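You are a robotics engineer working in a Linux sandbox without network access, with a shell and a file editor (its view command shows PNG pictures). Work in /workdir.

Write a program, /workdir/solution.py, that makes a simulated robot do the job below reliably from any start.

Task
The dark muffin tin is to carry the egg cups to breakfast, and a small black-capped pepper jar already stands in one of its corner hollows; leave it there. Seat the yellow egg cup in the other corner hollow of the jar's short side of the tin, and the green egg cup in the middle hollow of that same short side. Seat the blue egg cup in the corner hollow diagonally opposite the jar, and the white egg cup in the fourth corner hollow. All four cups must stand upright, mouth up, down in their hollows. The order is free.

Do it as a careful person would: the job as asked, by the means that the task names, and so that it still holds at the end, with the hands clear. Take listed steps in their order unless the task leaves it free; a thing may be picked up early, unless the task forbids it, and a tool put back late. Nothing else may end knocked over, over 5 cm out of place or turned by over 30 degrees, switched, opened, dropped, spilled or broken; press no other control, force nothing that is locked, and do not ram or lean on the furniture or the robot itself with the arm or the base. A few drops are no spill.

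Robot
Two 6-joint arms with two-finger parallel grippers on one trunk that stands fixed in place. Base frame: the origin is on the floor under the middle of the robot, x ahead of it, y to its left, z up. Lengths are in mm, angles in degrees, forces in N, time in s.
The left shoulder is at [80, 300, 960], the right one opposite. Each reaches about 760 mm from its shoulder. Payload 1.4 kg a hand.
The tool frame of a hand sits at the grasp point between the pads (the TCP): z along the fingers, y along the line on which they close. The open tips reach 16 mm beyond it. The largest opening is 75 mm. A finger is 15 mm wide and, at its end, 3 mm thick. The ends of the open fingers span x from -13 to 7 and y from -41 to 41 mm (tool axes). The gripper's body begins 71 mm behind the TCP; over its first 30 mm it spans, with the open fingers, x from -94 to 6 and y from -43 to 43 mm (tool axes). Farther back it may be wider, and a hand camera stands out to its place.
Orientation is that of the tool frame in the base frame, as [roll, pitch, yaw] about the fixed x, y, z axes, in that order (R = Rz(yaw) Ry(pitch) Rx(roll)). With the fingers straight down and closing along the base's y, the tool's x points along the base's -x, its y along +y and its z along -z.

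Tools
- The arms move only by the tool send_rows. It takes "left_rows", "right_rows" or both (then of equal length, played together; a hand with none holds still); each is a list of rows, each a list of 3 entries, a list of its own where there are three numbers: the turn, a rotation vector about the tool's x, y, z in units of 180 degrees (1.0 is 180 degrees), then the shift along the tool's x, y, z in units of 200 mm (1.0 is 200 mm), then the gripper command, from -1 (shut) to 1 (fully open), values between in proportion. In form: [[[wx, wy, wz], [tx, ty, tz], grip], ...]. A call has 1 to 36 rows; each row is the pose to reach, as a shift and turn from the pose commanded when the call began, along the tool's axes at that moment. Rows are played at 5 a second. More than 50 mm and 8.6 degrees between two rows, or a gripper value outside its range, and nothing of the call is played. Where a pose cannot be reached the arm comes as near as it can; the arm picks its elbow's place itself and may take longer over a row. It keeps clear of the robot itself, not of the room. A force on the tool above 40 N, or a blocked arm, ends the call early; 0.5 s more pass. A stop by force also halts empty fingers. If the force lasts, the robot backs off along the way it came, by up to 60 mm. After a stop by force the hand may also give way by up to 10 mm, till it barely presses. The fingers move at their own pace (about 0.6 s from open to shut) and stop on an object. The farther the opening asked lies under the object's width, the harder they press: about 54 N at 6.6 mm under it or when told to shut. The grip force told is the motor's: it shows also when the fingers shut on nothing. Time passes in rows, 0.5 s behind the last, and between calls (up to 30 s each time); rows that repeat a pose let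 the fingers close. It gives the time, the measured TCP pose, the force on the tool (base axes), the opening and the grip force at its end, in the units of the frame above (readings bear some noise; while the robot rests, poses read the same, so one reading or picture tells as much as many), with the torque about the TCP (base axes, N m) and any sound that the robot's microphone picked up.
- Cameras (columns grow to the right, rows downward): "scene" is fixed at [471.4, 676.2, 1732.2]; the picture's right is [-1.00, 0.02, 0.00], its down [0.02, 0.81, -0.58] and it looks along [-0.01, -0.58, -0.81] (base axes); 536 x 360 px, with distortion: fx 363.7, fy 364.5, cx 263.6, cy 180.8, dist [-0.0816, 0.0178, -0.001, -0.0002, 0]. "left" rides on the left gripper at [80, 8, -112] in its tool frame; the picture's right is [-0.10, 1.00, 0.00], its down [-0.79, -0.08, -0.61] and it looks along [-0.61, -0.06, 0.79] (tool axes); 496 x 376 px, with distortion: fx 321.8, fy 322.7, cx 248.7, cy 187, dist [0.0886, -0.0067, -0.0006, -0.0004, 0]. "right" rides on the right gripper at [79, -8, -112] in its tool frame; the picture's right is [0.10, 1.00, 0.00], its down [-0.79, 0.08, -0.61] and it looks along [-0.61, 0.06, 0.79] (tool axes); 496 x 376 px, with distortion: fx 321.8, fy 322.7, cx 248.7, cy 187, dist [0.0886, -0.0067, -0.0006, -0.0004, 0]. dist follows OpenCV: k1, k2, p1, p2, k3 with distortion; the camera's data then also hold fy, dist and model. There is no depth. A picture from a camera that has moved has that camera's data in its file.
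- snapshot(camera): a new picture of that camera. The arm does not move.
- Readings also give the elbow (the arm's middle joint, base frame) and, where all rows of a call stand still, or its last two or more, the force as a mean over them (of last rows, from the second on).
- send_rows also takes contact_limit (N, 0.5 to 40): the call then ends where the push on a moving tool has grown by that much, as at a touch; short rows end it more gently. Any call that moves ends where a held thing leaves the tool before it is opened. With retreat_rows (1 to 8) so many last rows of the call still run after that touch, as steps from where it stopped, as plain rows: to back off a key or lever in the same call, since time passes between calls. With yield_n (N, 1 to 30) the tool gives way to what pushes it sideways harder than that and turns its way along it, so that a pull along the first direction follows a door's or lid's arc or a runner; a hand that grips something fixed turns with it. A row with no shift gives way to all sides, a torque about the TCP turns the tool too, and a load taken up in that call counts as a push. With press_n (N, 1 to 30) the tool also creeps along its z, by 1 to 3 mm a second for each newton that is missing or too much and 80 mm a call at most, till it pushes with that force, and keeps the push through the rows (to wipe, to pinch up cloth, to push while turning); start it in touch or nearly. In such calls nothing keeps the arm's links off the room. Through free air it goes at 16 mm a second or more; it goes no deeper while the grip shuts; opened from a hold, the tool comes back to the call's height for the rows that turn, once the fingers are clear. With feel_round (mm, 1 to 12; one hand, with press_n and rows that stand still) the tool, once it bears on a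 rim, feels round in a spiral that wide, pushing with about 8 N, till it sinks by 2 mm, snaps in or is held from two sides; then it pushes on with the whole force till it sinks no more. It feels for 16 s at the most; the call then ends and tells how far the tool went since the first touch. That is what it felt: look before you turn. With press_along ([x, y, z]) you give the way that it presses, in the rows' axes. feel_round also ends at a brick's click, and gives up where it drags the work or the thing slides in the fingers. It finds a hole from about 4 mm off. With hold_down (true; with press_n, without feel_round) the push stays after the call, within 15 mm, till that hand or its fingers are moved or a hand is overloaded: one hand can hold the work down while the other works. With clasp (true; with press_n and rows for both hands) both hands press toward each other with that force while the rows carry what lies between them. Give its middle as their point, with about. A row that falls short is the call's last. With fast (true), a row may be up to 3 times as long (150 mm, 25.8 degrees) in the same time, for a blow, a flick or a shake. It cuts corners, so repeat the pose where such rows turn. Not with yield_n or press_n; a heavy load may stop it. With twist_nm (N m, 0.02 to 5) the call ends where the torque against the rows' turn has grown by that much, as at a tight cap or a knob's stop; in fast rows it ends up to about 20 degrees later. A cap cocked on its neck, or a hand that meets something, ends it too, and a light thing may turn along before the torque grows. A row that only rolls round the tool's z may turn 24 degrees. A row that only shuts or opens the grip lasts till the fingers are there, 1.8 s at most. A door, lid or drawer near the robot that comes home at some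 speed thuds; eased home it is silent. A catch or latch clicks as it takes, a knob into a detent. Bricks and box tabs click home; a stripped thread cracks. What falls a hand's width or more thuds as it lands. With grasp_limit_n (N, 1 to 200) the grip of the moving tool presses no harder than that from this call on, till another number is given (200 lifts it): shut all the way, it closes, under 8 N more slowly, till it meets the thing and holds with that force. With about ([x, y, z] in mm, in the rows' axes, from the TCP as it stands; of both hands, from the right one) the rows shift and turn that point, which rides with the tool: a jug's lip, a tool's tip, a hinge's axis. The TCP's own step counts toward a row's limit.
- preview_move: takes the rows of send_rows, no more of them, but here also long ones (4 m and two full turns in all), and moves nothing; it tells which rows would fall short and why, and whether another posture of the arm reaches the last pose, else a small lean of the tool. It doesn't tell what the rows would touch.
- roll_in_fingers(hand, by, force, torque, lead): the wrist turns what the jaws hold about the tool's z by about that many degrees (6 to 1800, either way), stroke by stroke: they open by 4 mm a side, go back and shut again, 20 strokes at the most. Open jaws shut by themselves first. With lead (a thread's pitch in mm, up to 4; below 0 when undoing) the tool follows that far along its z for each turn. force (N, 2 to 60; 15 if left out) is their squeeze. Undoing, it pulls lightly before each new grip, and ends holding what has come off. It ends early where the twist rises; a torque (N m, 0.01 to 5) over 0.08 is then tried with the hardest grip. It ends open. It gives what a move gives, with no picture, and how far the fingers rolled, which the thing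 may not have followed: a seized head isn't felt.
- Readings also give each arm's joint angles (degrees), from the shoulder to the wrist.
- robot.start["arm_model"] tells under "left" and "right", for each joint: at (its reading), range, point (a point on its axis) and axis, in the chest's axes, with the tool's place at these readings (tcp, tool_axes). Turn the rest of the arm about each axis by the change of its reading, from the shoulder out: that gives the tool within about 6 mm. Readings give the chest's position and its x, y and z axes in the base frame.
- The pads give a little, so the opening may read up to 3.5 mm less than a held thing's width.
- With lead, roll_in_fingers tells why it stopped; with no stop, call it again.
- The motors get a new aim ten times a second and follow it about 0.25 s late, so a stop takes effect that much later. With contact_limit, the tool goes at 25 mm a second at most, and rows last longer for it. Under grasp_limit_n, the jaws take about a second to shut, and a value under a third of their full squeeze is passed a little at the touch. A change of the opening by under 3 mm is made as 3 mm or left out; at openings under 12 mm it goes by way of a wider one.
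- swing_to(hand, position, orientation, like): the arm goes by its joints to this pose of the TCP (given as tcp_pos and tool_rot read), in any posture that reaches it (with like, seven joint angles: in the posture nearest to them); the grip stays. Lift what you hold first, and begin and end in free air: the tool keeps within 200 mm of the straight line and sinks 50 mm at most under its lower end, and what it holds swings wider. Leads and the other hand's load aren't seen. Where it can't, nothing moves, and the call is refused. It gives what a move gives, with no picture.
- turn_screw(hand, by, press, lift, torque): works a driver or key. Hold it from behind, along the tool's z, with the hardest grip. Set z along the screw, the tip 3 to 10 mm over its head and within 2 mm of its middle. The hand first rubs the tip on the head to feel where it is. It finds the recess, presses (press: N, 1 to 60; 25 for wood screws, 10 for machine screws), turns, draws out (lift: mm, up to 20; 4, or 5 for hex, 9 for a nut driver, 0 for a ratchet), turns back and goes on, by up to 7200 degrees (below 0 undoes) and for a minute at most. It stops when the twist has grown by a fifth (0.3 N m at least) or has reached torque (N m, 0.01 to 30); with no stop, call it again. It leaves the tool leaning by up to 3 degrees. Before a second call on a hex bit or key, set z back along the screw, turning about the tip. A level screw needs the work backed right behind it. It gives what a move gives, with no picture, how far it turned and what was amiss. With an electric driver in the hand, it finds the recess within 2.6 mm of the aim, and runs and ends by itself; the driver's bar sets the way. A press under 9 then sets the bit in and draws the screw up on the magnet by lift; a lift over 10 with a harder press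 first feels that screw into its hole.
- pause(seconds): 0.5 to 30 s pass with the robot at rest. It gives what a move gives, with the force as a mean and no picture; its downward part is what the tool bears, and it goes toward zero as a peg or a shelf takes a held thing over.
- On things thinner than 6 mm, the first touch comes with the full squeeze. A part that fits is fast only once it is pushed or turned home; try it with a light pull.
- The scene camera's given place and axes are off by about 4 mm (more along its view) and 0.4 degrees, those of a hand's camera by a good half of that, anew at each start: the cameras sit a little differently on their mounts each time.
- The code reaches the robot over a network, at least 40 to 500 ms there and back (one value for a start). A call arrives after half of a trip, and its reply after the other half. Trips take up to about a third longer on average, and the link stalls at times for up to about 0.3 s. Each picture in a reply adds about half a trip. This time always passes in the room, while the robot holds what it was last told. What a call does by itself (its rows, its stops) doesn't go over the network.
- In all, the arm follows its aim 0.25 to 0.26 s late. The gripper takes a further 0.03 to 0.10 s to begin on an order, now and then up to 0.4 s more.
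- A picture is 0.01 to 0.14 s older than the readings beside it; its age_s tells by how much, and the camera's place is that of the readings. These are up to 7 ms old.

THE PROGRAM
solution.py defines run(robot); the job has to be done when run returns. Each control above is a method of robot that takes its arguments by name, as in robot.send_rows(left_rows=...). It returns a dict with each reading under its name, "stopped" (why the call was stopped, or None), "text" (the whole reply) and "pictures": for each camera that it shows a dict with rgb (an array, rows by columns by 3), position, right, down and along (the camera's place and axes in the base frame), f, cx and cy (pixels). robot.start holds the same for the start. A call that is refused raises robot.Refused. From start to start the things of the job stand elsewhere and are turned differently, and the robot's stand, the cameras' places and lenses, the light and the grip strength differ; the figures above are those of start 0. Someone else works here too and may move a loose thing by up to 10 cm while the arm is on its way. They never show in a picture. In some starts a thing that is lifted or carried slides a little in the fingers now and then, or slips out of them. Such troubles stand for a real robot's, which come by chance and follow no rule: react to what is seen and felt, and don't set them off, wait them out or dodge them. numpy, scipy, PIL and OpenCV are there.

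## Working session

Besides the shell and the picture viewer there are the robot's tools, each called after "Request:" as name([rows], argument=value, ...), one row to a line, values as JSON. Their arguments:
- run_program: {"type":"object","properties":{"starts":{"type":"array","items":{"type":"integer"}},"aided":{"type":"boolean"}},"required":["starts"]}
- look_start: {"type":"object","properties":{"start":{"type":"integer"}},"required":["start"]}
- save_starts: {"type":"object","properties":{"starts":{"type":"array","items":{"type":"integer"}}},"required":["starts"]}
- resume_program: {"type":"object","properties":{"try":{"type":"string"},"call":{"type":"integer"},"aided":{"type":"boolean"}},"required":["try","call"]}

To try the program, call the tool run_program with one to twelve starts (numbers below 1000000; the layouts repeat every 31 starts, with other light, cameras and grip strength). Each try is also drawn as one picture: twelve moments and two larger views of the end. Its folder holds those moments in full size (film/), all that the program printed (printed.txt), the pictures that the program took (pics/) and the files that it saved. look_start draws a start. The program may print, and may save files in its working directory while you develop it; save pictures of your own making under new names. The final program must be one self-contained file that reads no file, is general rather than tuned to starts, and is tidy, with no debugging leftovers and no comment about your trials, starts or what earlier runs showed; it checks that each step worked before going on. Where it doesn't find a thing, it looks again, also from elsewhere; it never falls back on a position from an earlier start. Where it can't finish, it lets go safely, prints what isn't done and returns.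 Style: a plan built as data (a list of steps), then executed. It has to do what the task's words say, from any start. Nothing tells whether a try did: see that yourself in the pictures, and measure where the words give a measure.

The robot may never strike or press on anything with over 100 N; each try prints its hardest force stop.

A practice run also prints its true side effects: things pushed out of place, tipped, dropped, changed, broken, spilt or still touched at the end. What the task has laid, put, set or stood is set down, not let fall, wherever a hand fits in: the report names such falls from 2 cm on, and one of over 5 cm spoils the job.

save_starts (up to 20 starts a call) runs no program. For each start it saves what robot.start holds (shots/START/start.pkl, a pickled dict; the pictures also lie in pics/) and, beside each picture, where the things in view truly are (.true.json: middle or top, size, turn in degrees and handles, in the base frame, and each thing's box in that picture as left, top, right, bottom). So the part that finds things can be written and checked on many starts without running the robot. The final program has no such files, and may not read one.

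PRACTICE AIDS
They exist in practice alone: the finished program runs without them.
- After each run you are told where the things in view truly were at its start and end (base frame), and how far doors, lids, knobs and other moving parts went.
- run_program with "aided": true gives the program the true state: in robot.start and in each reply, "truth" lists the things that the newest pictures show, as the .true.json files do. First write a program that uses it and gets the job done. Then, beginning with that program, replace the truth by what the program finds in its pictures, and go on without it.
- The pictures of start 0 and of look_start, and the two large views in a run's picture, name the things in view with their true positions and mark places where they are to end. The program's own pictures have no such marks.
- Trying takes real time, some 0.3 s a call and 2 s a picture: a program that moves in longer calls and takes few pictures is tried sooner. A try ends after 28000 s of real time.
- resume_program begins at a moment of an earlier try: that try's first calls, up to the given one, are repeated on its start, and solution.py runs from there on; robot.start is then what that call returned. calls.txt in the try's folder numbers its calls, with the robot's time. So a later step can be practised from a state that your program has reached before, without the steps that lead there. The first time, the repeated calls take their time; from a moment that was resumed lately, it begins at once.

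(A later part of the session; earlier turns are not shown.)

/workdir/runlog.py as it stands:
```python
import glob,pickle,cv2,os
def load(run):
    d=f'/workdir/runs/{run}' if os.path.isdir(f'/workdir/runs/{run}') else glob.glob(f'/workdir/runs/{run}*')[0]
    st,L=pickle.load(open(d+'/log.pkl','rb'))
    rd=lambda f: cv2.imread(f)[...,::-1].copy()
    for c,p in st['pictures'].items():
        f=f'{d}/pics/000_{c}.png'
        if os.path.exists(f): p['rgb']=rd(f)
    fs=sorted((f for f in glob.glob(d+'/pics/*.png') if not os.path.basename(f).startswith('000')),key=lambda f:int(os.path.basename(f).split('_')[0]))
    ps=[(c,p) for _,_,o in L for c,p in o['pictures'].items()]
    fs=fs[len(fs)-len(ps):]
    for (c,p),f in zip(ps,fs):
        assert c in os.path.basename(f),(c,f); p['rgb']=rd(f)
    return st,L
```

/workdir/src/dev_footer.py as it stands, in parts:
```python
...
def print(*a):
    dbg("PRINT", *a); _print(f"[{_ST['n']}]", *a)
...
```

Request:
run_program(starts=[26,27,28,29,30,1,2,3,5], aided=true)

```text
start 26: the program ran to its end; ended at 180 s after 103 calls; force stops 0; side effects: none; picture: runs/015_start26/film.png
truly, at the start (base frame, mm): egg cup middle [443.0, -253.0, 917.0], turned -166.0 degrees; muffin tin top [643.0, -140.0, 899.0], turned -90.0 degrees; egg cup middle [601.0, 213.0, 917.0], turned 128.0 degrees; muffin tin top [560.0, 100.0, 899.0], turned -90.0 degrees; egg cup middle [519.0, 236.0, 917.0], turned 26.0 degrees; muffin tin top [477.0, 100.0, 899.0], turned -90.0 degrees; egg cup middle [568.0, -266.0, 917.0], turned -77.0 degrees; muffin tin top [477.0, -140.0, 899.0], turned -90.0 degrees; probe thermometer middle [502.0, -581.0, 904.0], turned -160.0 degrees; top utensil drawer middle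 [595.0, -405.0, 796.0], slid to 0.0 (shut 0.0, open 410.0); top cutlery drawer middle [595.0, 175.0, 796.0], slid to 0.0 (shut 0.0, open 410.0); muffin tin middle [560.0, -20.0, 911.0], turned -90.0 degrees; pepper jar middle [643.0, 100.0, 941.0], turned -90.0 degrees; kettle switch middle [703.0, -338.0, 933.0], turned to 0.0 degrees (shut 0.0, open 14.0); middle utensil drawer middle [570.0, -405.0, 588.0], slid to 0.0 (shut 0.0, open 410.0); middle cutlery drawer middle [570.0, 175.0, 588.0], slid to 0.0 (shut 0.0, open 410.0)
truly, at the end (base frame, mm): egg cup middle [645.0, -138.0, 921.0], turned -163.0 degrees; muffin tin top [644.0, -140.0, 899.0], turned -90.0 degrees; egg cup middle [559.0, 99.0, 921.0], turned 112.0 degrees; muffin tin top [560.0, 100.0, 899.0], turned -90.0 degrees; egg cup middle [476.0, 100.0, 921.0], turned 16.0 degrees; muffin tin top [477.0, 100.0, 899.0], turned -90.0 degrees; egg cup middle [476.0, -139.0, 921.0], turned -61.0 degrees; muffin tin top [477.0, -140.0, 899.0], turned -90.0 degrees; thermometer button middle [466.0, -482.0, 917.0], slid to -0.0 (shut 0.0, open 5.0); probe thermometer middle [502.0, -581.0, 904.0], turned -160.0 degrees; top utensil drawer middle [595.0, -405.0, 796.0], slid to 0.0 (shut 0.0, open 410.0); cooker front left knob middle [380.0, -770.0, 857.0], turned to 180.0 degrees (shut 180.0, open 0.0); kettle switch middle [703.0, -338.0, 933.0], turned to 0.0 degrees (shut 0.0, open 14.0)
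truly, parts that move: top utensil drawer slides from 0 (shut) to 410 (open) mm: 0 at the start, 0 to 0 on the way, 0 at the end; top cutlery drawer slides from 0 (shut) to 410 (open) mm: 0 at the start, 0 to 0 on the way, 0 at the end; kettle switch turns from 0 (shut) to 14 (open) degrees: 0 at the start, 0 to 0 on the way, 0 at the end; middle utensil drawer slides from 0 (shut) to 410 (open) mm: 0 at the start, 0 to 0 on the way, 0 at the end; middle cutlery drawer slides from 0 (shut) to 410 (open) mm: 0 at the start, 0 to 0 on the way, 0 at the end; cooker front left knob turns from 180 (shut) to 0 (open) degrees: 180 at the start, 180 to 180 on the way, 180 at the end; thermometer button slides from 0 (shut) to 5 (open) mm: -0 at the start, -0 to -0 on the way, -0 at the end; kettle lid turns from 0 (shut) to 82 (open) degrees: -0 at the start, -0 to -0 on the way, -0 at the end
[103] All four cups are seated.

start 27: the program ran to its end; ended at 182 s after 103 calls; force stops 0; side effects: none; picture: runs/015_start27/film.png
truly, at the start (base frame, mm): egg cup middle [443.0, -249.0, 917.0], turned 126.0 degrees; muffin tin top [643.0, -140.0, 899.0], turned -90.0 degrees; egg cup middle [607.0, 215.0, 917.0], turned 22.0 degrees; muffin tin top [560.0, 100.0, 899.0], turned -90.0 degrees; egg cup middle [527.0, 222.0, 917.0], turned -177.0 degrees; muffin tin top [477.0, 100.0, 899.0], turned -90.0 degrees; egg cup middle [652.0, -245.0, 917.0], turned 121.0 degrees; muffin tin top [477.0, -140.0, 899.0], turned -90.0 degrees; probe thermometer middle [502.0, -581.0, 904.0], turned -160.0 degrees; top utensil drawer middle [595.0, -405.0, 796.0], slid to 0.0 (shut 0.0, open 410.0); top cutlery drawer middle [595.0, 175.0, 796.0],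 slid to 0.0 (shut 0.0, open 410.0); muffin tin middle [560.0, -20.0, 911.0], turned -90.0 degrees; pepper jar middle [643.0, 100.0, 941.0], turned -90.0 degrees; kettle switch middle [703.0, -338.0, 933.0], turned to 0.0 degrees (shut 0.0, open 14.0); middle utensil drawer middle [570.0, -405.0, 588.0], slid to 0.0 (shut 0.0, open 410.0); middle cutlery drawer middle [570.0, 175.0, 588.0], slid to 0.0 (shut 0.0, open 410.0)
truly, at the end (base frame, mm): egg cup middle [645.0, -139.0, 921.0], turned 132.0 degrees; muffin tin top [643.0, -140.0, 899.0], turned -90.0 degrees; egg cup middle [559.0, 98.0, 921.0], turned 12.0 degrees; muffin tin top [560.0, 100.0, 899.0], turned -90.0 degrees; egg cup middle [475.0, 98.0, 921.0], turned 169.0 degrees; muffin tin top [477.0, 100.0, 899.0], turned -90.0 degrees; egg cup middle [475.0, -141.0, 921.0], turned 139.0 degrees; muffin tin top [477.0, -140.0, 899.0], turned -90.0 degrees; thermometer button middle [466.0, -482.0, 917.0], slid to -0.0 (shut 0.0, open 5.0); probe thermometer middle [502.0, -581.0, 904.0], turned -160.0 degrees; top utensil drawer middle [595.0, -405.0, 796.0], slid to 0.0 (shut 0.0, open 410.0); cooker front left knob middle [380.0, -770.0, 857.0], turned to 180.0 degrees (shut 180.0, open 0.0)
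truly, parts that move: top utensil drawer slides from 0 (shut) to 410 (open) mm: 0 at the start, 0 to 0 on the way, 0 at the end; top cutlery drawer slides from 0 (shut) to 410 (open) mm: 0 at the start, 0 to 0 on the way, 0 at the end; kettle switch turns from 0 (shut) to 14 (open) degrees: 0 at the start, 0 to 0 on the way, 0 at the end; middle utensil drawer slides from 0 (shut) to 410 (open) mm: 0 at the start, 0 to 0 on the way, 0 at the end; middle cutlery drawer slides from 0 (shut) to 410 (open) mm: 0 at the start, 0 to 0 on the way, 0 at the end; thermometer button slides from 0 (shut) to 5 (open) mm: -0 at the start, -0 to -0 on the way, -0 at the end; compost bucket handle turns from 0 (shut) to 170 (open) degrees: -0 at the start, -0 to -0 on the way, -0 at the end; kettle lid turns from 0 (shut) to 82 (open) degrees: -0 at the start, -0 to -0 on the way, -0 at the end
[103] All four cups are seated.

start 28: the program ran to its end; ended at 146 s after 104 calls; force stops 0; side effects: none; picture: runs/015_start28/film.png
truly, at the start (base frame, mm): egg cup middle [486.0, -258.0, 917.0], turned -101.0 degrees; muffin tin top [643.0, -140.0, 899.0], turned -90.0 degrees; egg cup middle [587.0, 212.0, 917.0], turned -100.0 degrees; muffin tin top [560.0, 100.0, 899.0], turned -90.0 degrees; egg cup middle [515.0, 228.0, 917.0], turned -143.0 degrees; muffin tin top [477.0, 100.0, 899.0], turned -90.0 degrees; egg cup middle [672.0, -246.0, 917.0], turned 108.0 degrees; muffin tin top [477.0, -140.0, 899.0], turned -90.0 degrees; probe thermometer middle [502.0, -581.0, 904.0], turned -160.0 degrees; top utensil drawer middle [595.0, -405.0, 796.0], slid to 0.0 (shut 0.0, open 410.0); top cutlery drawer middle [595.0, 175.0, 796.0], slid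 to 0.0 (shut 0.0, open 410.0); muffin tin middle [560.0, -20.0, 911.0], turned -90.0 degrees; pepper jar middle [643.0, 100.0, 941.0], turned -90.0 degrees; kettle switch middle [703.0, -338.0, 933.0], turned to 0.0 degrees (shut 0.0, open 14.0); middle utensil drawer middle [570.0, -405.0, 588.0], slid to 0.0 (shut 0.0, open 410.0); middle cutlery drawer middle [570.0, 175.0, 588.0], slid to 0.0 (shut 0.0, open 410.0)
truly, at the end (base frame, mm): egg cup middle [645.0, -140.0, 921.0], turned -92.0 degrees; muffin tin top [643.0, -140.0, 899.0], turned -90.0 degrees; egg cup middle [559.0, 99.0, 921.0], turned -110.0 degrees; muffin tin top [560.0, 100.0, 899.0], turned -90.0 degrees; egg cup middle [476.0, 100.0, 921.0], turned -156.0 degrees; muffin tin top [477.0, 100.0, 899.0], turned -90.0 degrees; egg cup middle [475.0, -140.0, 921.0], turned 123.0 degrees; muffin tin top [476.0, -140.0, 899.0], turned -90.0 degrees; thermometer button middle [466.0, -482.0, 917.0], slid to -0.0 (shut 0.0, open 5.0); probe thermometer middle [502.0, -581.0, 904.0], turned -160.0 degrees; top utensil drawer middle [595.0, -405.0, 796.0], slid to 0.0 (shut 0.0, open 410.0); cooker front left knob middle [380.0, -770.0, 857.0], turned to 180.0 degrees (shut 180.0, open 0.0)
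truly, parts that move: top utensil drawer slides from 0 (shut) to 410 (open) mm: 0 at the start, 0 to 0 on the way, 0 at the end; top cutlery drawer slides from 0 (shut) to 410 (open) mm: 0 at the start, 0 to 0 on the way, 0 at the end; kettle switch turns from 0 (shut) to 14 (open) degrees: 0 at the start, 0 to 0 on the way, 0 at the end; middle utensil drawer slides from 0 (shut) to 410 (open) mm: 0 at the start, 0 to 0 on the way, 0 at the end; middle cutlery drawer slides from 0 (shut) to 410 (open) mm: 0 at the start, 0 to 0 on the way, 0 at the end; thermometer button slides from 0 (shut) to 5 (open) mm: -0 at the start, -0 to -0 on the way, -0 at the end; kettle lid turns from 0 (shut) to 82 (open) degrees: -0 at the start, -0 to -0 on the way, -0 at the end; cooker front left knob turns from 180 (shut) to 0 (open) degrees: 180 at the start, 180 to 180 on the way, 180 at the end
[104] All four cups are seated.

start 29: the program ran to its end; ended at 138 s after 100 calls; force stops 0; side effects: none; picture: runs/015_start29/film.png
truly, at the start (base frame, mm): egg cup middle [524.0, -275.0, 917.0], turned 24.0 degrees; muffin tin top [643.0, -140.0, 899.0], turned -90.0 degrees; egg cup middle [639.0, 217.0, 917.0], turned 122.0 degrees; muffin tin top [560.0, 100.0, 899.0], turned -90.0 degrees; egg cup middle [505.0, 205.0, 917.0], turned 35.0 degrees; muffin tin top [477.0, 100.0, 899.0], turned -90.0 degrees; egg cup middle [600.0, -262.0, 917.0], turned 80.0 degrees; muffin tin top [477.0, -140.0, 899.0], turned -90.0 degrees; probe thermometer middle [502.0, -581.0, 904.0], turned -160.0 degrees; top utensil drawer middle [595.0, -405.0, 796.0], slid to 0.0 (shut 0.0, open 410.0); top cutlery drawer middle [595.0, 175.0, 796.0], slid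 to 0.0 (shut 0.0, open 410.0); muffin tin middle [560.0, -20.0, 911.0], turned -90.0 degrees; pepper jar middle [643.0, 100.0, 941.0], turned -90.0 degrees; kettle switch middle [703.0, -338.0, 933.0], turned to 0.0 degrees (shut 0.0, open 14.0); middle utensil drawer middle [570.0, -405.0, 588.0], slid to 0.0 (shut 0.0, open 410.0); middle cutlery drawer middle [570.0, 175.0, 588.0], slid to 0.0 (shut 0.0, open 410.0)
truly, at the end (base frame, mm): egg cup middle [644.0, -141.0, 921.0], turned 21.0 degrees; muffin tin top [643.0, -140.0, 899.0], turned -90.0 degrees; egg cup middle [560.0, 100.0, 921.0], turned 111.0 degrees; muffin tin top [560.0, 100.0, 899.0], turned -90.0 degrees; egg cup middle [476.0, 99.0, 921.0], turned 20.0 degrees; muffin tin top [477.0, 100.0, 899.0], turned -90.0 degrees; egg cup middle [476.0, -139.0, 921.0], turned 91.0 degrees; muffin tin top [477.0, -140.0, 899.0], turned -90.0 degrees; thermometer button middle [466.0, -482.0, 917.0], slid to -0.0 (shut 0.0, open 5.0); probe thermometer middle [502.0, -581.0, 904.0], turned -160.0 degrees; top utensil drawer middle [595.0, -405.0, 796.0], slid to 0.0 (shut 0.0, open 410.0); cooker front left knob middle [380.0, -770.0, 857.0], turned to 180.0 degrees (shut 180.0, open 0.0)
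truly, parts that move: top utensil drawer slides from 0 (shut) to 410 (open) mm: 0 at the start, 0 to 0 on the way, 0 at the end; top cutlery drawer slides from 0 (shut) to 410 (open) mm: 0 at the start, 0 to 0 on the way, 0 at the end; kettle switch turns from 0 (shut) to 14 (open) degrees: 0 at the start, 0 to 0 on the way, 0 at the end; middle utensil drawer slides from 0 (shut) to 410 (open) mm: 0 at the start, 0 to 0 on the way, 0 at the end; middle cutlery drawer slides from 0 (shut) to 410 (open) mm: 0 at the start, 0 to 0 on the way, 0 at the end; cooker front left knob turns from 180 (shut) to 0 (open) degrees: 180 at the start, 180 to 180 on the way, 180 at the end; compost bucket handle turns from 0 (shut) to 170 (open) degrees: -0 at the start, -0 to -0 on the way, -0 at the end; thermometer button slides from 0 (shut) to 5 (open) mm: -0 at the start, -0 to -0 on the way, -0 at the end
[100] All four cups are seated.

start 30: the program ran to its end; ended at 223 s after 118 calls; force stops 0; side effects: none; picture: runs/015_start30/film.png
truly, at the start (base frame, mm): egg cup middle [437.0, -215.0, 917.0], turned 167.0 degrees; muffin tin top [593.0, -90.0, 899.0], turned -90.0 degrees; egg cup middle [598.0, 275.0, 917.0], turned 84.0 degrees; muffin tin top [510.0, 150.0, 899.0], turned -90.0 degrees; egg cup middle [413.0, 271.0, 917.0], turned -127.0 degrees; muffin tin top [427.0, 150.0, 899.0], turned -90.0 degrees; egg cup middle [502.0, -190.0, 917.0], turned 7.0 degrees; muffin tin top [427.0, -90.0, 899.0], turned -90.0 degrees; thermometer button middle [416.0, -432.0, 917.0], slid to -0.0 (shut 0.0, open 5.0); probe thermometer middle [452.0, -531.0, 904.0], turned -160.0 degrees; top utensil drawer middle [545.0, -355.0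, 796.0], slid to 0.0 (shut 0.0, open 410.0); top cutlery drawer middle [545.0, 225.0, 796.0], slid to 0.0 (shut 0.0, open 410.0); middle utensil drawer middle [520.0, -355.0, 588.0], slid to 0.0 (shut 0.0, open 410.0); kettle switch middle [653.0, -288.0, 933.0], turned to 0.0 degrees (shut 0.0, open 14.0); pepper jar middle [593.0, 150.0, 941.0], turned -90.0 degrees; middle cutlery drawer middle [520.0, 225.0, 588.0], slid to 0.0 (shut 0.0, open 410.0)
truly, at the end (base frame, mm): egg cup middle [592.0, -89.0, 921.0], turned 172.0 degrees; muffin tin top [593.0, -90.0, 899.0], turned -90.0 degrees; egg cup middle [510.0, 151.0, 921.0], turned 64.0 degrees; muffin tin top [510.0, 150.0, 899.0], turned -90.0 degrees; egg cup middle [427.0, 151.0, 921.0], turned -147.0 degrees; muffin tin top [427.0, 150.0, 899.0], turned -90.0 degrees; egg cup middle [426.0, -89.0, 921.0], turned 28.0 degrees; muffin tin top [427.0, -90.0, 899.0], turned -90.0 degrees; thermometer button middle [416.0, -432.0, 917.0], slid to -0.0 (shut 0.0, open 5.0); probe thermometer middle [452.0, -531.0, 904.0], turned -160.0 degrees; cooker front left knob middle [330.0, -720.0, 857.0], turned to 180.0 degrees (shut 180.0, open 0.0); top utensil drawer middle [545.0, -355.0, 796.0], slid to 0.0 (shut 0.0, open 410.0); top cutlery drawer middle [545.0, 225.0, 796.0], slid to 0.0 (shut 0.0, open 410.0); pepper jar middle [594.0, 150.0, 941.0], turned -90.0 degrees; kettle switch middle [653.0, -288.0, 933.0], turned to 0.0 degrees (shut 0.0, open 14.0)
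truly, parts that move: thermometer button slides from 0 (shut) to 5 (open) mm: -0 at the start, -0 to -0 on the way, -0 at the end; top utensil drawer slides from 0 (shut) to 410 (open) mm: 0 at the start, 0 to 0 on the way, 0 at the end; top cutlery drawer slides from 0 (shut) to 410 (open) mm: 0 at the start, 0 to 0 on the way, 0 at the end; middle utensil drawer slides from 0 (shut) to 410 (open) mm: 0 at the start, 0 to 0 on the way, 0 at the end; kettle switch turns from 0 (shut) to 14 (open) degrees: 0 at the start, 0 to 0 on the way, 0 at the end; middle cutlery drawer slides from 0 (shut) to 410 (open) mm: 0 at the start, 0 to 0 on the way, 0 at the end; compost bucket handle turns from 0 (shut) to 170 (open) degrees: -0 at the start, -0 to -0 on the way, -0 at the end; kettle lid turns from 0 (shut) to 82 (open) degrees: -0 at the start, -0 to -0 on the way, -0 at the end
[89] seat the blue cup: the blue cup is not as it was
[118] All four cups are seated.

start 1: the program ran to its end; ended at 160 s after 104 calls; force stops 0; side effects: none; picture: runs/015_start1/film.png
truly, at the start (base frame, mm): egg cup middle [501.0, -209.0, 917.0], turned -56.0 degrees; muffin tin top [593.0, -90.0, 899.0], turned -90.0 degrees; egg cup middle [610.0, 239.0, 917.0], turned 178.0 degrees; muffin tin top [510.0, 150.0, 899.0], turned -90.0 degrees; egg cup middle [477.0, 264.0, 917.0], turned -18.0 degrees; muffin tin top [427.0, 150.0, 899.0], turned -90.0 degrees; egg cup middle [583.0, -204.0, 917.0], turned -179.0 degrees; muffin tin top [427.0, -90.0, 899.0], turned -90.0 degrees; thermometer button middle [416.0, -432.0, 917.0], slid to -0.0 (shut 0.0, open 5.0); probe thermometer middle [452.0, -531.0, 904.0], turned -160.0 degrees; top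 utensil drawer middle [545.0, -355.0, 796.0], slid to 0.0 (shut 0.0, open 410.0); top cutlery drawer middle [545.0, 225.0, 796.0], slid to 0.0 (shut 0.0, open 410.0); kettle switch middle [653.0, -288.0, 933.0], turned to 0.0 degrees (shut 0.0, open 14.0); middle utensil drawer middle [520.0, -355.0, 588.0], slid to 0.0 (shut 0.0, open 410.0); pepper jar middle [593.0, 150.0, 941.0], turned -90.0 degrees; middle cutlery drawer middle [520.0, 225.0, 588.0], slid to 0.0 (shut 0.0, open 410.0)
truly, at the end (base frame, mm): egg cup middle [597.0, -88.0, 921.0], turned -44.0 degrees; muffin tin top [595.0, -89.0, 899.0], turned -90.0 degrees; egg cup middle [510.0, 149.0, 921.0], turned -166.0 degrees; muffin tin top [510.0, 150.0, 899.0], turned -90.0 degrees; egg cup middle [426.0, 150.0, 921.0], turned -31.0 degrees; muffin tin top [427.0, 149.0, 899.0], turned -90.0 degrees; egg cup middle [428.0, -91.0, 921.0], turned -153.0 degrees; muffin tin top [428.0, -91.0, 899.0], turned -90.0 degrees; thermometer button middle [416.0, -432.0, 917.0], slid to -0.0 (shut 0.0, open 5.0); probe thermometer middle [452.0, -531.0, 904.0], turned -160.0 degrees; top utensil drawer middle [545.0, -355.0, 796.0], slid to 0.0 (shut 0.0, open 410.0); cooker front left knob middle [330.0, -720.0, 857.0], turned to 180.0 degrees (shut 180.0, open 0.0); kettle switch middle [653.0, -288.0, 933.0], turned to 0.0 degrees (shut 0.0, open 14.0); top cutlery drawer middle [545.0, 225.0, 796.0], slid to 0.0 (shut 0.0, open 410.0); pepper jar middle [593.0, 151.0, 941.0], turned -90.0 degrees
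truly, parts that move: thermometer button slides from 0 (shut) to 5 (open) mm: -0 at the start, -0 to -0 on the way, -0 at the end; top utensil drawer slides from 0 (shut) to 410 (open) mm: 0 at the start, 0 to 0 on the way, 0 at the end; top cutlery drawer slides from 0 (shut) to 410 (open) mm: 0 at the start, 0 to 0 on the way, 0 at the end; kettle switch turns from 0 (shut) to 14 (open) degrees: 0 at the start, 0 to 0 on the way, 0 at the end; middle utensil drawer slides from 0 (shut) to 410 (open) mm: 0 at the start, 0 to 0 on the way, 0 at the end; middle cutlery drawer slides from 0 (shut) to 410 (open) mm: 0 at the start, 0 to 0 on the way, 0 at the end; compost bucket handle turns from 0 (shut) to 170 (open) degrees: -0 at the start, -0 to -0 on the way, -0 at the end; kettle lid turns from 0 (shut) to 82 (open) degrees: -0 at the start, -0 to -0 on the way, -0 at the end
[104] All four cups are seated.

start 2: the program ran to its end; ended at 144 s after 102 calls; force stops 0; side effects: none; picture: runs/015_start2/film.png
truly, at the start (base frame, mm): egg cup middle [403.0, -306.0, 917.0], turned -15.0 degrees; muffin tin top [593.0, -190.0, 899.0], turned -90.0 degrees; egg cup middle [572.0, 169.0, 917.0], turned -39.0 degrees; muffin tin top [510.0, 50.0, 899.0], turned -90.0 degrees; egg cup middle [464.0, 147.0, 917.0], turned -2.0 degrees; muffin tin top [427.0, 50.0, 899.0], turned -90.0 degrees; egg cup middle [613.0, -305.0, 917.0], turned -54.0 degrees; muffin tin top [427.0, -190.0, 899.0], turned -90.0 degrees; thermometer button middle [416.0, -532.0, 917.0], slid to -0.0 (shut 0.0, open 5.0); probe thermometer middle [452.0, -631.0, 904.0], turned -160.0 degrees; top cutlery drawer middle [545.0, 125.0, 796.0], slid to 0.0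 (shut 0.0, open 410.0); top utensil drawer middle [545.0, -455.0, 796.0], slid to 0.0 (shut 0.0, open 410.0); pepper jar middle [593.0, 50.0, 941.0], turned -90.0 degrees; kettle switch middle [653.0, -388.0, 933.0], turned to 0.0 degrees (shut 0.0, open 14.0); muffin tin middle [510.0, -70.0, 911.0], turned -90.0 degrees
truly, at the end (base frame, mm): egg cup middle [595.0, -189.0, 921.0], turned -4.0 degrees; muffin tin top [593.0, -190.0, 899.0], turned -90.0 degrees; egg cup middle [510.0, 49.0, 921.0], turned -53.0 degrees; muffin tin top [510.0, 50.0, 899.0], turned -90.0 degrees; egg cup middle [426.0, 48.0, 921.0], turned -17.0 degrees; muffin tin top [427.0, 50.0, 899.0], turned -90.0 degrees; egg cup middle [425.0, -190.0, 921.0], turned -46.0 degrees; muffin tin top [427.0, -190.0, 899.0], turned -90.0 degrees; thermometer button middle [416.0, -532.0, 917.0], slid to -0.0 (shut 0.0, open 5.0); probe thermometer middle [452.0, -631.0, 904.0], turned -160.0 degrees; top utensil drawer middle [545.0, -455.0, 796.0], slid to 0.0 (shut 0.0, open 410.0); kettle switch middle [653.0, -388.0, 933.0], turned to 0.0 degrees (shut 0.0, open 14.0); muffin tin middle [510.0, -70.0, 911.0], turned -90.0 degrees
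truly, parts that move: thermometer button slides from 0 (shut) to 5 (open) mm: -0 at the start, -0 to -0 on the way, -0 at the end; top cutlery drawer slides from 0 (shut) to 410 (open) mm: 0 at the start, 0 to 0 on the way, 0 at the end; top utensil drawer slides from 0 (shut) to 410 (open) mm: 0 at the start, 0 to 0 on the way, 0 at the end; kettle switch turns from 0 (shut) to 14 (open) degrees: 0 at the start, 0 to 0 on the way, 0 at the end; middle cutlery drawer slides from 0 (shut) to 410 (open) mm: 0 at the start, 0 to 0 on the way, 0 at the end; kettle lid turns from 0 (shut) to 82 (open) degrees: -0 at the start, -0 to -0 on the way, -0 at the end
[102] All four cups are seated.

start 3: the program ran to its end; ended at 152 s after 103 calls; force stops 0; side effects: none; picture: runs/015_start3/film.png
truly, at the start (base frame, mm): egg cup middle [499.0, -295.0, 917.0], turned -43.0 degrees; muffin tin top [643.0, -190.0, 899.0], turned -90.0 degrees; egg cup middle [632.0, 177.0, 917.0], turned -120.0 degrees; muffin tin top [560.0, 50.0, 899.0], turned -90.0 degrees; egg cup middle [486.0, 155.0, 917.0], turned 16.0 degrees; muffin tin top [477.0, 50.0, 899.0], turned -90.0 degrees; egg cup middle [672.0, -299.0, 917.0], turned -5.0 degrees; muffin tin top [477.0, -190.0, 899.0], turned -90.0 degrees; probe thermometer middle [502.0, -631.0, 904.0], turned -160.0 degrees; top utensil drawer middle [595.0, -455.0, 796.0], slid to 0.0 (shut 0.0, open 410.0); muffin tin middle [560.0, -70.0, 911.0], turned -90.0 degrees; top cutlery drawer middle [595.0, 125.0, 796.0], slid to 0.0 (shut 0.0, open 410.0); kettle switch middle [703.0, -388.0, 933.0], turned to 0.0 degrees (shut 0.0, open 14.0); middle utensil drawer middle [570.0, -455.0, 588.0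], slid to 0.0 (shut 0.0, open 410.0); pepper jar middle [643.0, 50.0, 941.0], turned -90.0 degrees; middle cutlery drawer middle [570.0, 125.0, 588.0], slid to 0.0 (shut 0.0, open 410.0)
truly, at the end (base frame, mm): egg cup middle [645.0, -190.0, 921.0], turned -34.0 degrees; muffin tin top [643.0, -190.0, 899.0], turned -90.0 degrees; egg cup middle [559.0, 50.0, 921.0], turned -137.0 degrees; muffin tin top [560.0, 50.0, 899.0], turned -90.0 degrees; egg cup middle [477.0, 52.0, 921.0], turned 7.0 degrees; muffin tin top [477.0, 51.0, 899.0], turned -90.0 degrees; egg cup middle [475.0, -189.0, 921.0], turned 12.0 degrees; muffin tin top [476.0, -189.0, 899.0], turned -90.0 degrees; thermometer button middle [466.0, -532.0, 917.0], slid to -0.0 (shut 0.0, open 5.0); probe thermometer middle [502.0, -631.0, 904.0], turned -160.0 degrees; top utensil drawer middle [595.0, -455.0, 796.0], slid to 0.0 (shut 0.0, open 410.0)
truly, parts that move: top utensil drawer slides from 0 (shut) to 410 (open) mm: 0 at the start, 0 to 0 on the way, 0 at the end; top cutlery drawer slides from 0 (shut) to 410 (open) mm: 0 at the start, 0 to 0 on the way, 0 at the end; kettle switch turns from 0 (shut) to 14 (open) degrees: 0 at the start, 0 to 0 on the way, 0 at the end; middle utensil drawer slides from 0 (shut) to 410 (open) mm: 0 at the start, 0 to 0 on the way, 0 at the end; middle cutlery drawer slides from 0 (shut) to 410 (open) mm: 0 at the start, 0 to 0 on the way, 0 at the end; thermometer button slides from 0 (shut) to 5 (open) mm: -0 at the start, -0 to -0 on the way, -0 at the end; compost bucket handle turns from 0 (shut) to 170 (open) degrees: -0 at the start, -0 to -0 on the way, -0 at the end; kettle lid turns from 0 (shut) to 82 (open) degrees: -0 at the start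, -0 to -0 on the way, -0 at the end
[103] All four cups are seated.

start 5: the program ran to its end; ended at 165 s after 98 calls; force stops 0; side effects: none; picture: runs/015_start5/film.png
truly, at the start (base frame, mm): egg cup middle [553.0, -301.0, 917.0], turned -16.0 degrees; muffin tin top [643.0, -190.0, 899.0], turned -90.0 degrees; egg cup middle [627.0, 176.0, 917.0], turned -98.0 degrees; muffin tin top [560.0, 50.0, 899.0], turned -90.0 degrees; egg cup middle [510.0, 166.0, 917.0], turned -174.0 degrees; muffin tin top [477.0, 50.0, 899.0], turned -90.0 degrees; egg cup middle [638.0, -292.0, 917.0], turned -81.0 degrees; muffin tin top [477.0, -190.0, 899.0], turned -90.0 degrees; probe thermometer middle [502.0, -631.0, 904.0], turned -160.0 degrees; top utensil drawer middle [595.0, -455.0, 796.0], slid to 0.0 (shut 0.0, open 410.0); muffin tin middle [560.0, -70.0, 911.0], turned -90.0 degrees; top cutlery drawer middle [595.0, 125.0, 796.0], slid to 0.0 (shut 0.0, open 410.0); kettle switch middle [703.0, -388.0, 933.0], turned to 0.0 degrees (shut 0.0, open 14.0); pepper jar middle [643.0, 50.0, 941.0], turned -90.0 degrees; middle utensil drawer middle [570.0, -455.0, 588.0], slid to 0.0 (shut 0.0, open 410.0); middle cutlery drawer middle [570.0, 125.0, 588.0], slid to 0.0 (shut 0.0, open 410.0)
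truly, at the end (base frame, mm): egg cup middle [645.0, -189.0, 921.0], turned -5.0 degrees; muffin tin top [643.0, -190.0, 899.0], turned -90.0 degrees; egg cup middle [558.0, 50.0, 921.0], turned -113.0 degrees; muffin tin top [560.0, 50.0, 899.0], turned -90.0 degrees; egg cup middle [475.0, 50.0, 921.0], turned 171.0 degrees; muffin tin top [477.0, 50.0, 899.0], turned -90.0 degrees; egg cup middle [478.0, -189.0, 921.0], turned -66.0 degrees; muffin tin top [477.0, -190.0, 899.0], turned -90.0 degrees; thermometer button middle [466.0, -532.0, 917.0], slid to -0.0 (shut 0.0, open 5.0); probe thermometer middle [502.0, -631.0, 904.0], turned -160.0 degrees; top utensil drawer middle [595.0, -455.0, 796.0], slid to 0.0 (shut 0.0, open 410.0); kettle switch middle [703.0, -388.0, 933.0], turned to 0.0 degrees (shut 0.0, open 14.0)
truly, parts that move: top utensil drawer slides from 0 (shut) to 410 (open) mm: 0 at the start, 0 to 0 on the way, 0 at the end; top cutlery drawer slides from 0 (shut) to 410 (open) mm: 0 at the start, 0 to 0 on the way, 0 at the end; kettle switch turns from 0 (shut) to 14 (open) degrees: 0 at the start, 0 to 0 on the way, 0 at the end; middle utensil drawer slides from 0 (shut) to 410 (open) mm: 0 at the start, 0 to 0 on the way, 0 at the end; middle cutlery drawer slides from 0 (shut) to 410 (open) mm: 0 at the start, 0 to 0 on the way, 0 at the end; compost bucket handle turns from 0 (shut) to 170 (open) degrees: -0 at the start, -0 to -0 on the way, -0 at the end; kettle lid turns from 0 (shut) to 82 (open) degrees: -0 at the start, -0 to -0 on the way, -0 at the end; thermometer button slides from 0 (shut) to 5 (open) mm: -0 at the start, -0 to -0 on the way, -0 at the end
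[98] All four cups are seated.
```

```bash
cd /workdir && python3 - <<'E'
import glob,re,numpy as np
np.set_printoptions(precision=2,suppress=True)
for f in sorted(glob.glob('runs/015*/debug.txt')):
    L=open(f).read().splitlines()
    sc=[float(m[1]) for l in L if (m:=re.search(r'match scene sup (\S+)',l))]
    hs=[float(m[1]) for l in L if (m:=re.search(r'match [lr]\w+ sup (\S+) n (\d+)',l)) and int(m[2])>=100]
    S={c:min([float(m[1]) for l in L if (m:=re.search(rf'sight {c} True.*score (\S+)',l)) and float(m[1])>0]) for c in('yellow','green','white','blue')}
    miss=sum('False' in l and 'sight' in l for l in L)
    low=sum(1 for l in L if (m:=re.search(r'held score (\S+)',l)) and float(m[1])<.55)
    off=[np.array(m[1].split(),float) for l in L if (m:=re.search(r'foot off seat \[([^\]]+)\]',l))]
    off=[o for o in off if o[2]<25]
    W=[float(m[1]) for l in L if (m:=re.search(r' w (\S+) F .*\] (\S+)',l)) and float(m[2])>10]
    F=max(np.linalg.norm(eval(m[1])) for l in L if (m:=re.search(r' F (\[[^\]]+\])',l)))
    print(f[9:-10],'scene',sc,'hand min',min(hs),S,'unseen',miss,'lowheld',low,'off %.1f'%max(np.hypot(*o[:2]) for o in off),'w',min(W),max(W),'F%.0f'%F,L[-1].split('cpu')[1][:5])
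E
```

```text
start1 scene [0.79, 0.81] hand min 0.75 {'yellow': 0.83, 'green': 0.86, 'white': 0.91, 'blue': 0.93} unseen 0 lowheld 1 off 5.0 w 39.6 44.8 F14  16.5
start2 scene [0.81, 0.85] hand min 0.78 {'yellow': 0.74, 'green': 0.84, 'white': 0.83, 'blue': 0.96} unseen 0 lowheld 1 off 3.3 w 38.7 44.2 F13  18.0
start26 scene [0.74, 0.81] hand min 0.78 {'yellow': 0.81, 'green': 0.88, 'white': 0.83, 'blue': 0.95} unseen 0 lowheld 0 off 7.3 w 39.1 44.4 F12  16.7
start27 scene [0.75, 0.81] hand min 0.79 {'yellow': 0.8, 'green': 0.86, 'white': 0.86, 'blue': 0.95} unseen 0 lowheld 0 off 4.6 w 39.1 44.7 F12  16.3
start28 scene [0.74, 0.81] hand min 0.77 {'yellow': 0.85, 'green': 0.9, 'white': 0.89, 'blue': 0.94} unseen 0 lowheld 0 off 6.6 w 41.9 44.8 F16  15.6
start29 scene [0.77, 0.82] hand min 0.78 {'yellow': 0.85, 'green': 0.89, 'white': 0.91, 'blue': 0.97} unseen 0 lowheld 0 off 2.2 w 40.0 43.7 F15  15.7
start3 scene [0.71, 0.79] hand min 0.83 {'yellow': 0.83, 'green': 0.91, 'white': 0.82, 'blue': 0.95} unseen 0 lowheld 0 off 2.5 w 39.5 44.2 F14  22.3
start30 scene [0.75, 0.76, 0.78] hand min 0.75 {'yellow': 0.8, 'green': 0.82, 'white': 0.92, 'blue': 0.81} unseen 5 lowheld 0 off 7.1 w 38.4 44.5 F12  63.6
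start5 scene [0.71, 0.78] hand min 0.79 {'yellow': 0.82, 'green': 0.91, 'white': 0.82, 'blue': 0.95} unseen 0 lowheld 0 off 4.6 w 43.2 44.6 F10  19.1
```

View /workdir/runs/015_start30/film.png

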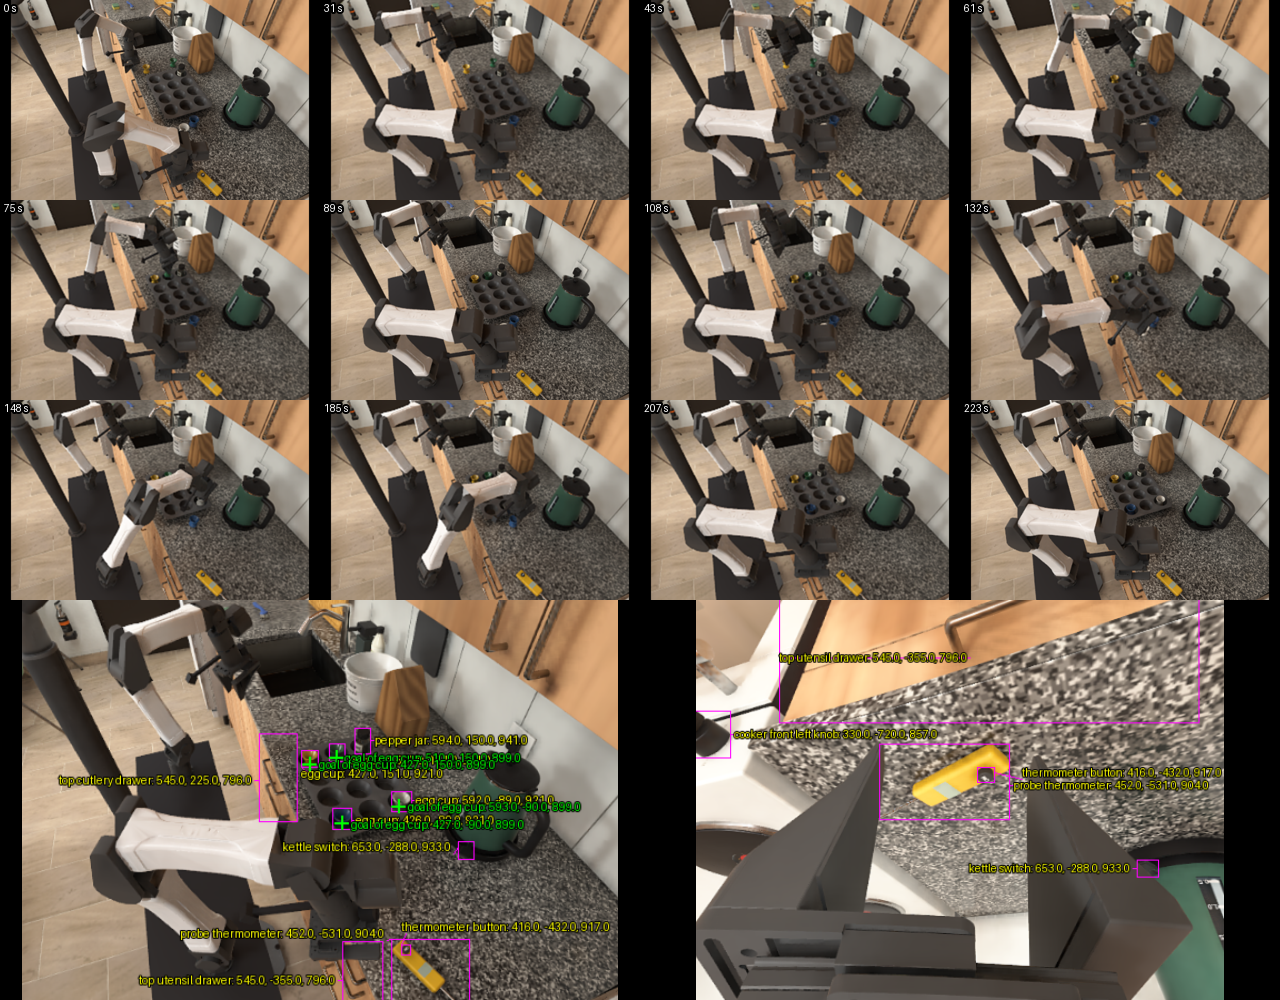

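```bash
cd /workdir && grep -v " play " runs/015_start30/debug.txt | grep -B2 -A3 "False" | cut -c1-190; grep " play " runs/015_start30/debug.txt | sed -n 1,200p | awk -F'[][]' '{print $2,$3,$4}' | sed -n 32,50p; cat pic.py
```

```text
[5 t10]   sight yellow True [411.4 266.7 918.4] lean 0 score 0.80 true [413.0, 271.0, 917.0] tilt 0 err [-1.6 -4.3  1.4] 
[5 t10]   sight green True [595.8 272.7 918.6] lean 0 score 0.82 true [598.0, 275.0, 917.0] tilt 0 err [-2.2 -2.3  1.6] 
[5 t10]   sight white False
[5 t10]   sight blue True [ 508.1 -183.6  917. ] lean 156 score 0.96 true [502.0, -190.0, 917.0] tilt 0 err [6.1 6.4 0. ] 
[7 t31] match left sup 0.87 n 236 x2 2 tin [509.6  27.4 -90.3] err [ 0.8 -2.   0.5  0.5  1.1 -0.8]
[7 t31]   sight yellow True [415.8 268.9 916.1] lean 0 score 0.87 true [413.0, 271.0, 917.0] tilt 0 err [ 2.8 -2.1 -0.9] 
--
[49 t85]   sight green True [505.4 147.5 921. ] lean 0 score 0.94 true [510.0, 151.0, 921.0] tilt 0 err [-4.6 -3.5  0. ] seated
[51 t89] match scene sup 0.76 n 566 x2 0 tin [505.1  27.8 -90.2] err [-2.9  0.5 -2.5  0.2 -0.1  0.1]
[51 t89]   sight white False
[54 t100]   sight white False
[56 t108] match left sup 0.86 n 259 x2 2 tin [505.2  27.7 -90.1] err [ 5.7 -3.  -1.2  0.3  1.2 -1.4]
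[56 t108]   sight white False
[59 t120] match right sup 0.93 n 420 x2 3 tin [506.3  26.8 -90.1] err [ 1.4  6.2 -1.3  0.5 -1.7 -0.5]
[59 t120]   sight white False
[61 t124] match right sup 0.86 n 451 x2 1 tin [506.8  27.  -90. ] err [ 1.8  5.3 -1.   0.3 -2.  -0.6]
[61 t124]   sight white True [ 434.3 -217.4  917. ] lean 0 score 0.95 true [437.0, -215.0, 917.0] tilt 0 err [-2.7 -2.4  0. ] 
[63 t128] match right sup 0.93 n 174 x2 2 tin [507.1  27.2 -90.1] err [ 1.3  4.8 -1.5  0.3 -2.3 -0.2]
50 t89  play l 13 tool   269.8  396.7 1042.9
52 t98  play l 6 tool   362.3  374.6 1039.3
53 t100  play l 2 tool   362.1  375.3 1039.4
55 t108  play l 6 tool   356.6  279.  1040.1
57 t116  play l 8 tool   267.6  395.6 1040.9
58 t120  play r 17 tool   395.6    5.4 1037.9
60 t124  play r 7 tool   373.1 -125.9 1037.9
62 t128  play r 8 tool   285.6 -249.3 1038.9
64 t130  play r 2 tool   286.1 -249.5 1039.4
65 t132  play r 7 tool   397.5 -227.   976.4
67 t135  play r 5 tool   419.4 -218.5  951.4
69 t136  play r 4 tool   436.9 -213.7  938. 
71 t139  play r 2 tool   439.9 -213.5  938.6
72 t141  play r 5 tool   440.5 -214.1  981.8
74 t146  play r 19 tool  592.5 -93.  982.7
76 t148  play r 6 tool  592.4 -94.3 956.5
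78 t150  play r 5 tool  595.8 -88.4 945.2
79 t152  play r 3 tool  597.8 -90.7 945. 
80 t153  play r 3 tool  598.1 -88.  945.3
# pic.py RUN first last cols scale : pictures of my log by my call numbers
import sys,glob,pickle,cv2,numpy as np
run,a,b=sys.argv[1],int(sys.argv[2]),int(sys.argv[3]); cols=int(sys.argv[4]) if len(sys.argv)>4 else 4; sc=float(sys.argv[5]) if len(sys.argv)>5 else .8
import runlog; st,L=runlog.load(run)
ims=[]
for n,(name,kw,out) in enumerate(L,1):
    if a<=n<=b:
        for cam,p in out.get('pictures',{}).items():
            im=np.asarray(p['rgb'])[...,::-1].astype(np.uint8)
            if cam!='scene': im=im[::-1,::-1]
            im=cv2.resize(np.ascontiguousarray(im),(int(496*sc),int(376*sc)),interpolation=cv2.INTER_AREA if sc<1 else cv2.INTER_CUBIC)
            cv2.putText(im,f'{n} {cam}',(5,20),0,.6,(0,255,255),2); ims.append(im)
cols=min(cols,len(ims))
while len(ims)%cols: ims.append(ims[0]*0)
cv2.imwrite('/workdir/view/s.png',np.vstack([np.hstack(ims[i:i+cols]) for i in range(0,len(ims),cols)]))
```

```bash
cd /workdir && python3 - <<'E'
import runlog,cv2,numpy as np
st,L=runlog.load('015_start30')
ims=[]
for n in (3,51):
    for k in range(n-1,n+3):
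        p=L[k][2].get('pictures',{}).get('scene')
        if p is not None:
            ims.append(cv2.resize(np.asarray(p['rgb'])[...,::-1].astype(np.uint8)[40:280,140:420],None,fx=2.5,fy=2.5,interpolation=cv2.INTER_CUBIC)); break
cv2.imwrite('view/s.png',np.hstack(ims))
E
```

```text
(no output)
```

View /workdir/view/s.png

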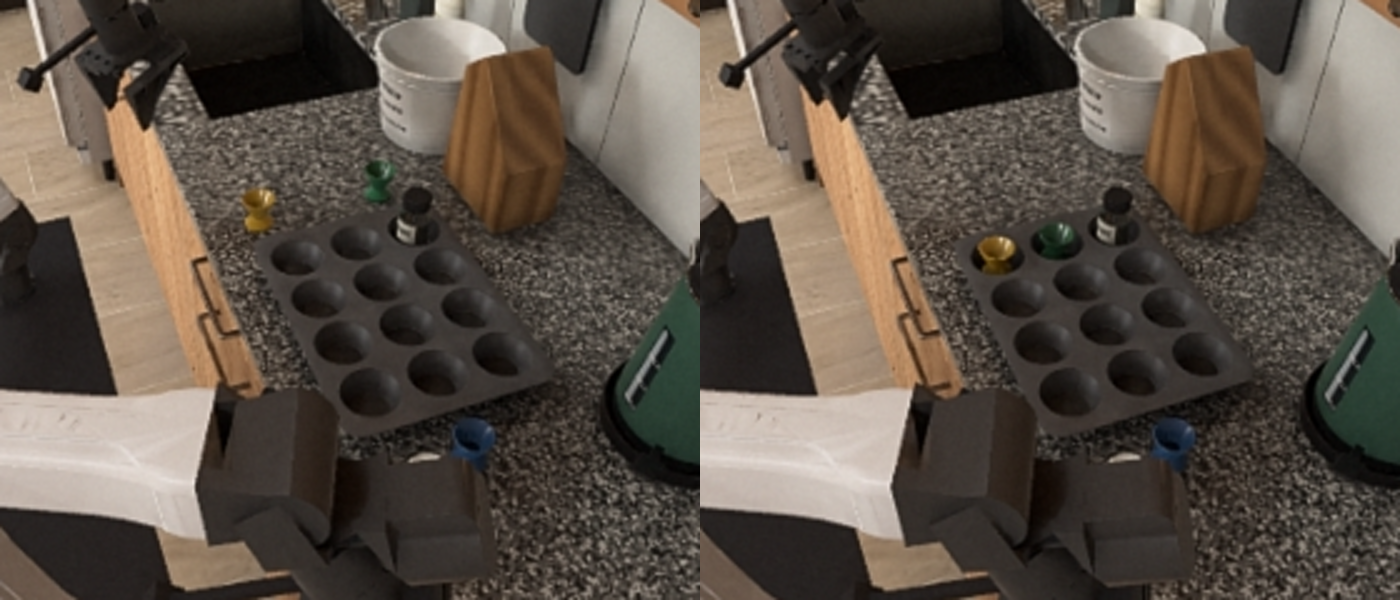

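Request:
save_starts(starts=[61,92,123,31,62,93,201,202,203,204,205,206,207,208,209,210,211,212,213,214])

```text
shots/61: start.pkl, pics/000_scene.true.json, pics/000_right.true.json, pics/000_left.true.json
shots/92: start.pkl, pics/000_scene.true.json, pics/000_right.true.json, pics/000_left.true.json
shots/123: start.pkl, pics/000_scene.true.json, pics/000_right.true.json, pics/000_left.true.json
shots/31: start.pkl, pics/000_scene.true.json, pics/000_right.true.json, pics/000_left.true.json
shots/62: start.pkl, pics/000_scene.true.json, pics/000_right.true.json, pics/000_left.true.json
shots/93: start.pkl, pics/000_scene.true.json, pics/000_right.true.json, pics/000_left.true.json
shots/201: start.pkl, pics/000_scene.true.json, pics/000_right.true.json, pics/000_left.true.json
shots/202: start.pkl, pics/000_scene.true.json, pics/000_right.true.json, pics/000_left.true.json
shots/203: start.pkl, pics/000_scene.true.json, pics/000_right.true.json, pics/000_left.true.json
shots/204: start.pkl, pics/000_scene.true.json, pics/000_right.true.json, pics/000_left.true.json
shots/205: start.pkl, pics/000_scene.true.json, pics/000_right.true.json, pics/000_left.true.json
shots/206: start.pkl, pics/000_scene.true.json, pics/000_right.true.json, pics/000_left.true.json
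shots/207: start.pkl, pics/000_scene.true.json, pics/000_right.true.json, pics/000_left.true.json
shots/208: start.pkl, pics/000_scene.true.json, pics/000_right.true.json, pics/000_left.true.json
shots/209: start.pkl, pics/000_scene.true.json, pics/000_right.true.json, pics/000_left.true.json
shots/210: start.pkl, pics/000_scene.true.json, pics/000_right.true.json, pics/000_left.true.json
shots/211: start.pkl, pics/000_scene.true.json, pics/000_right.true.json, pics/000_left.true.json
shots/212: start.pkl, pics/000_scene.true.json, pics/000_right.true.json, pics/000_left.true.json
shots/213: start.pkl, pics/000_scene.true.json, pics/000_right.true.json, pics/000_left.true.json
shots/214: start.pkl, pics/000_scene.true.json, pics/000_right.true.json, pics/000_left.true.json
```

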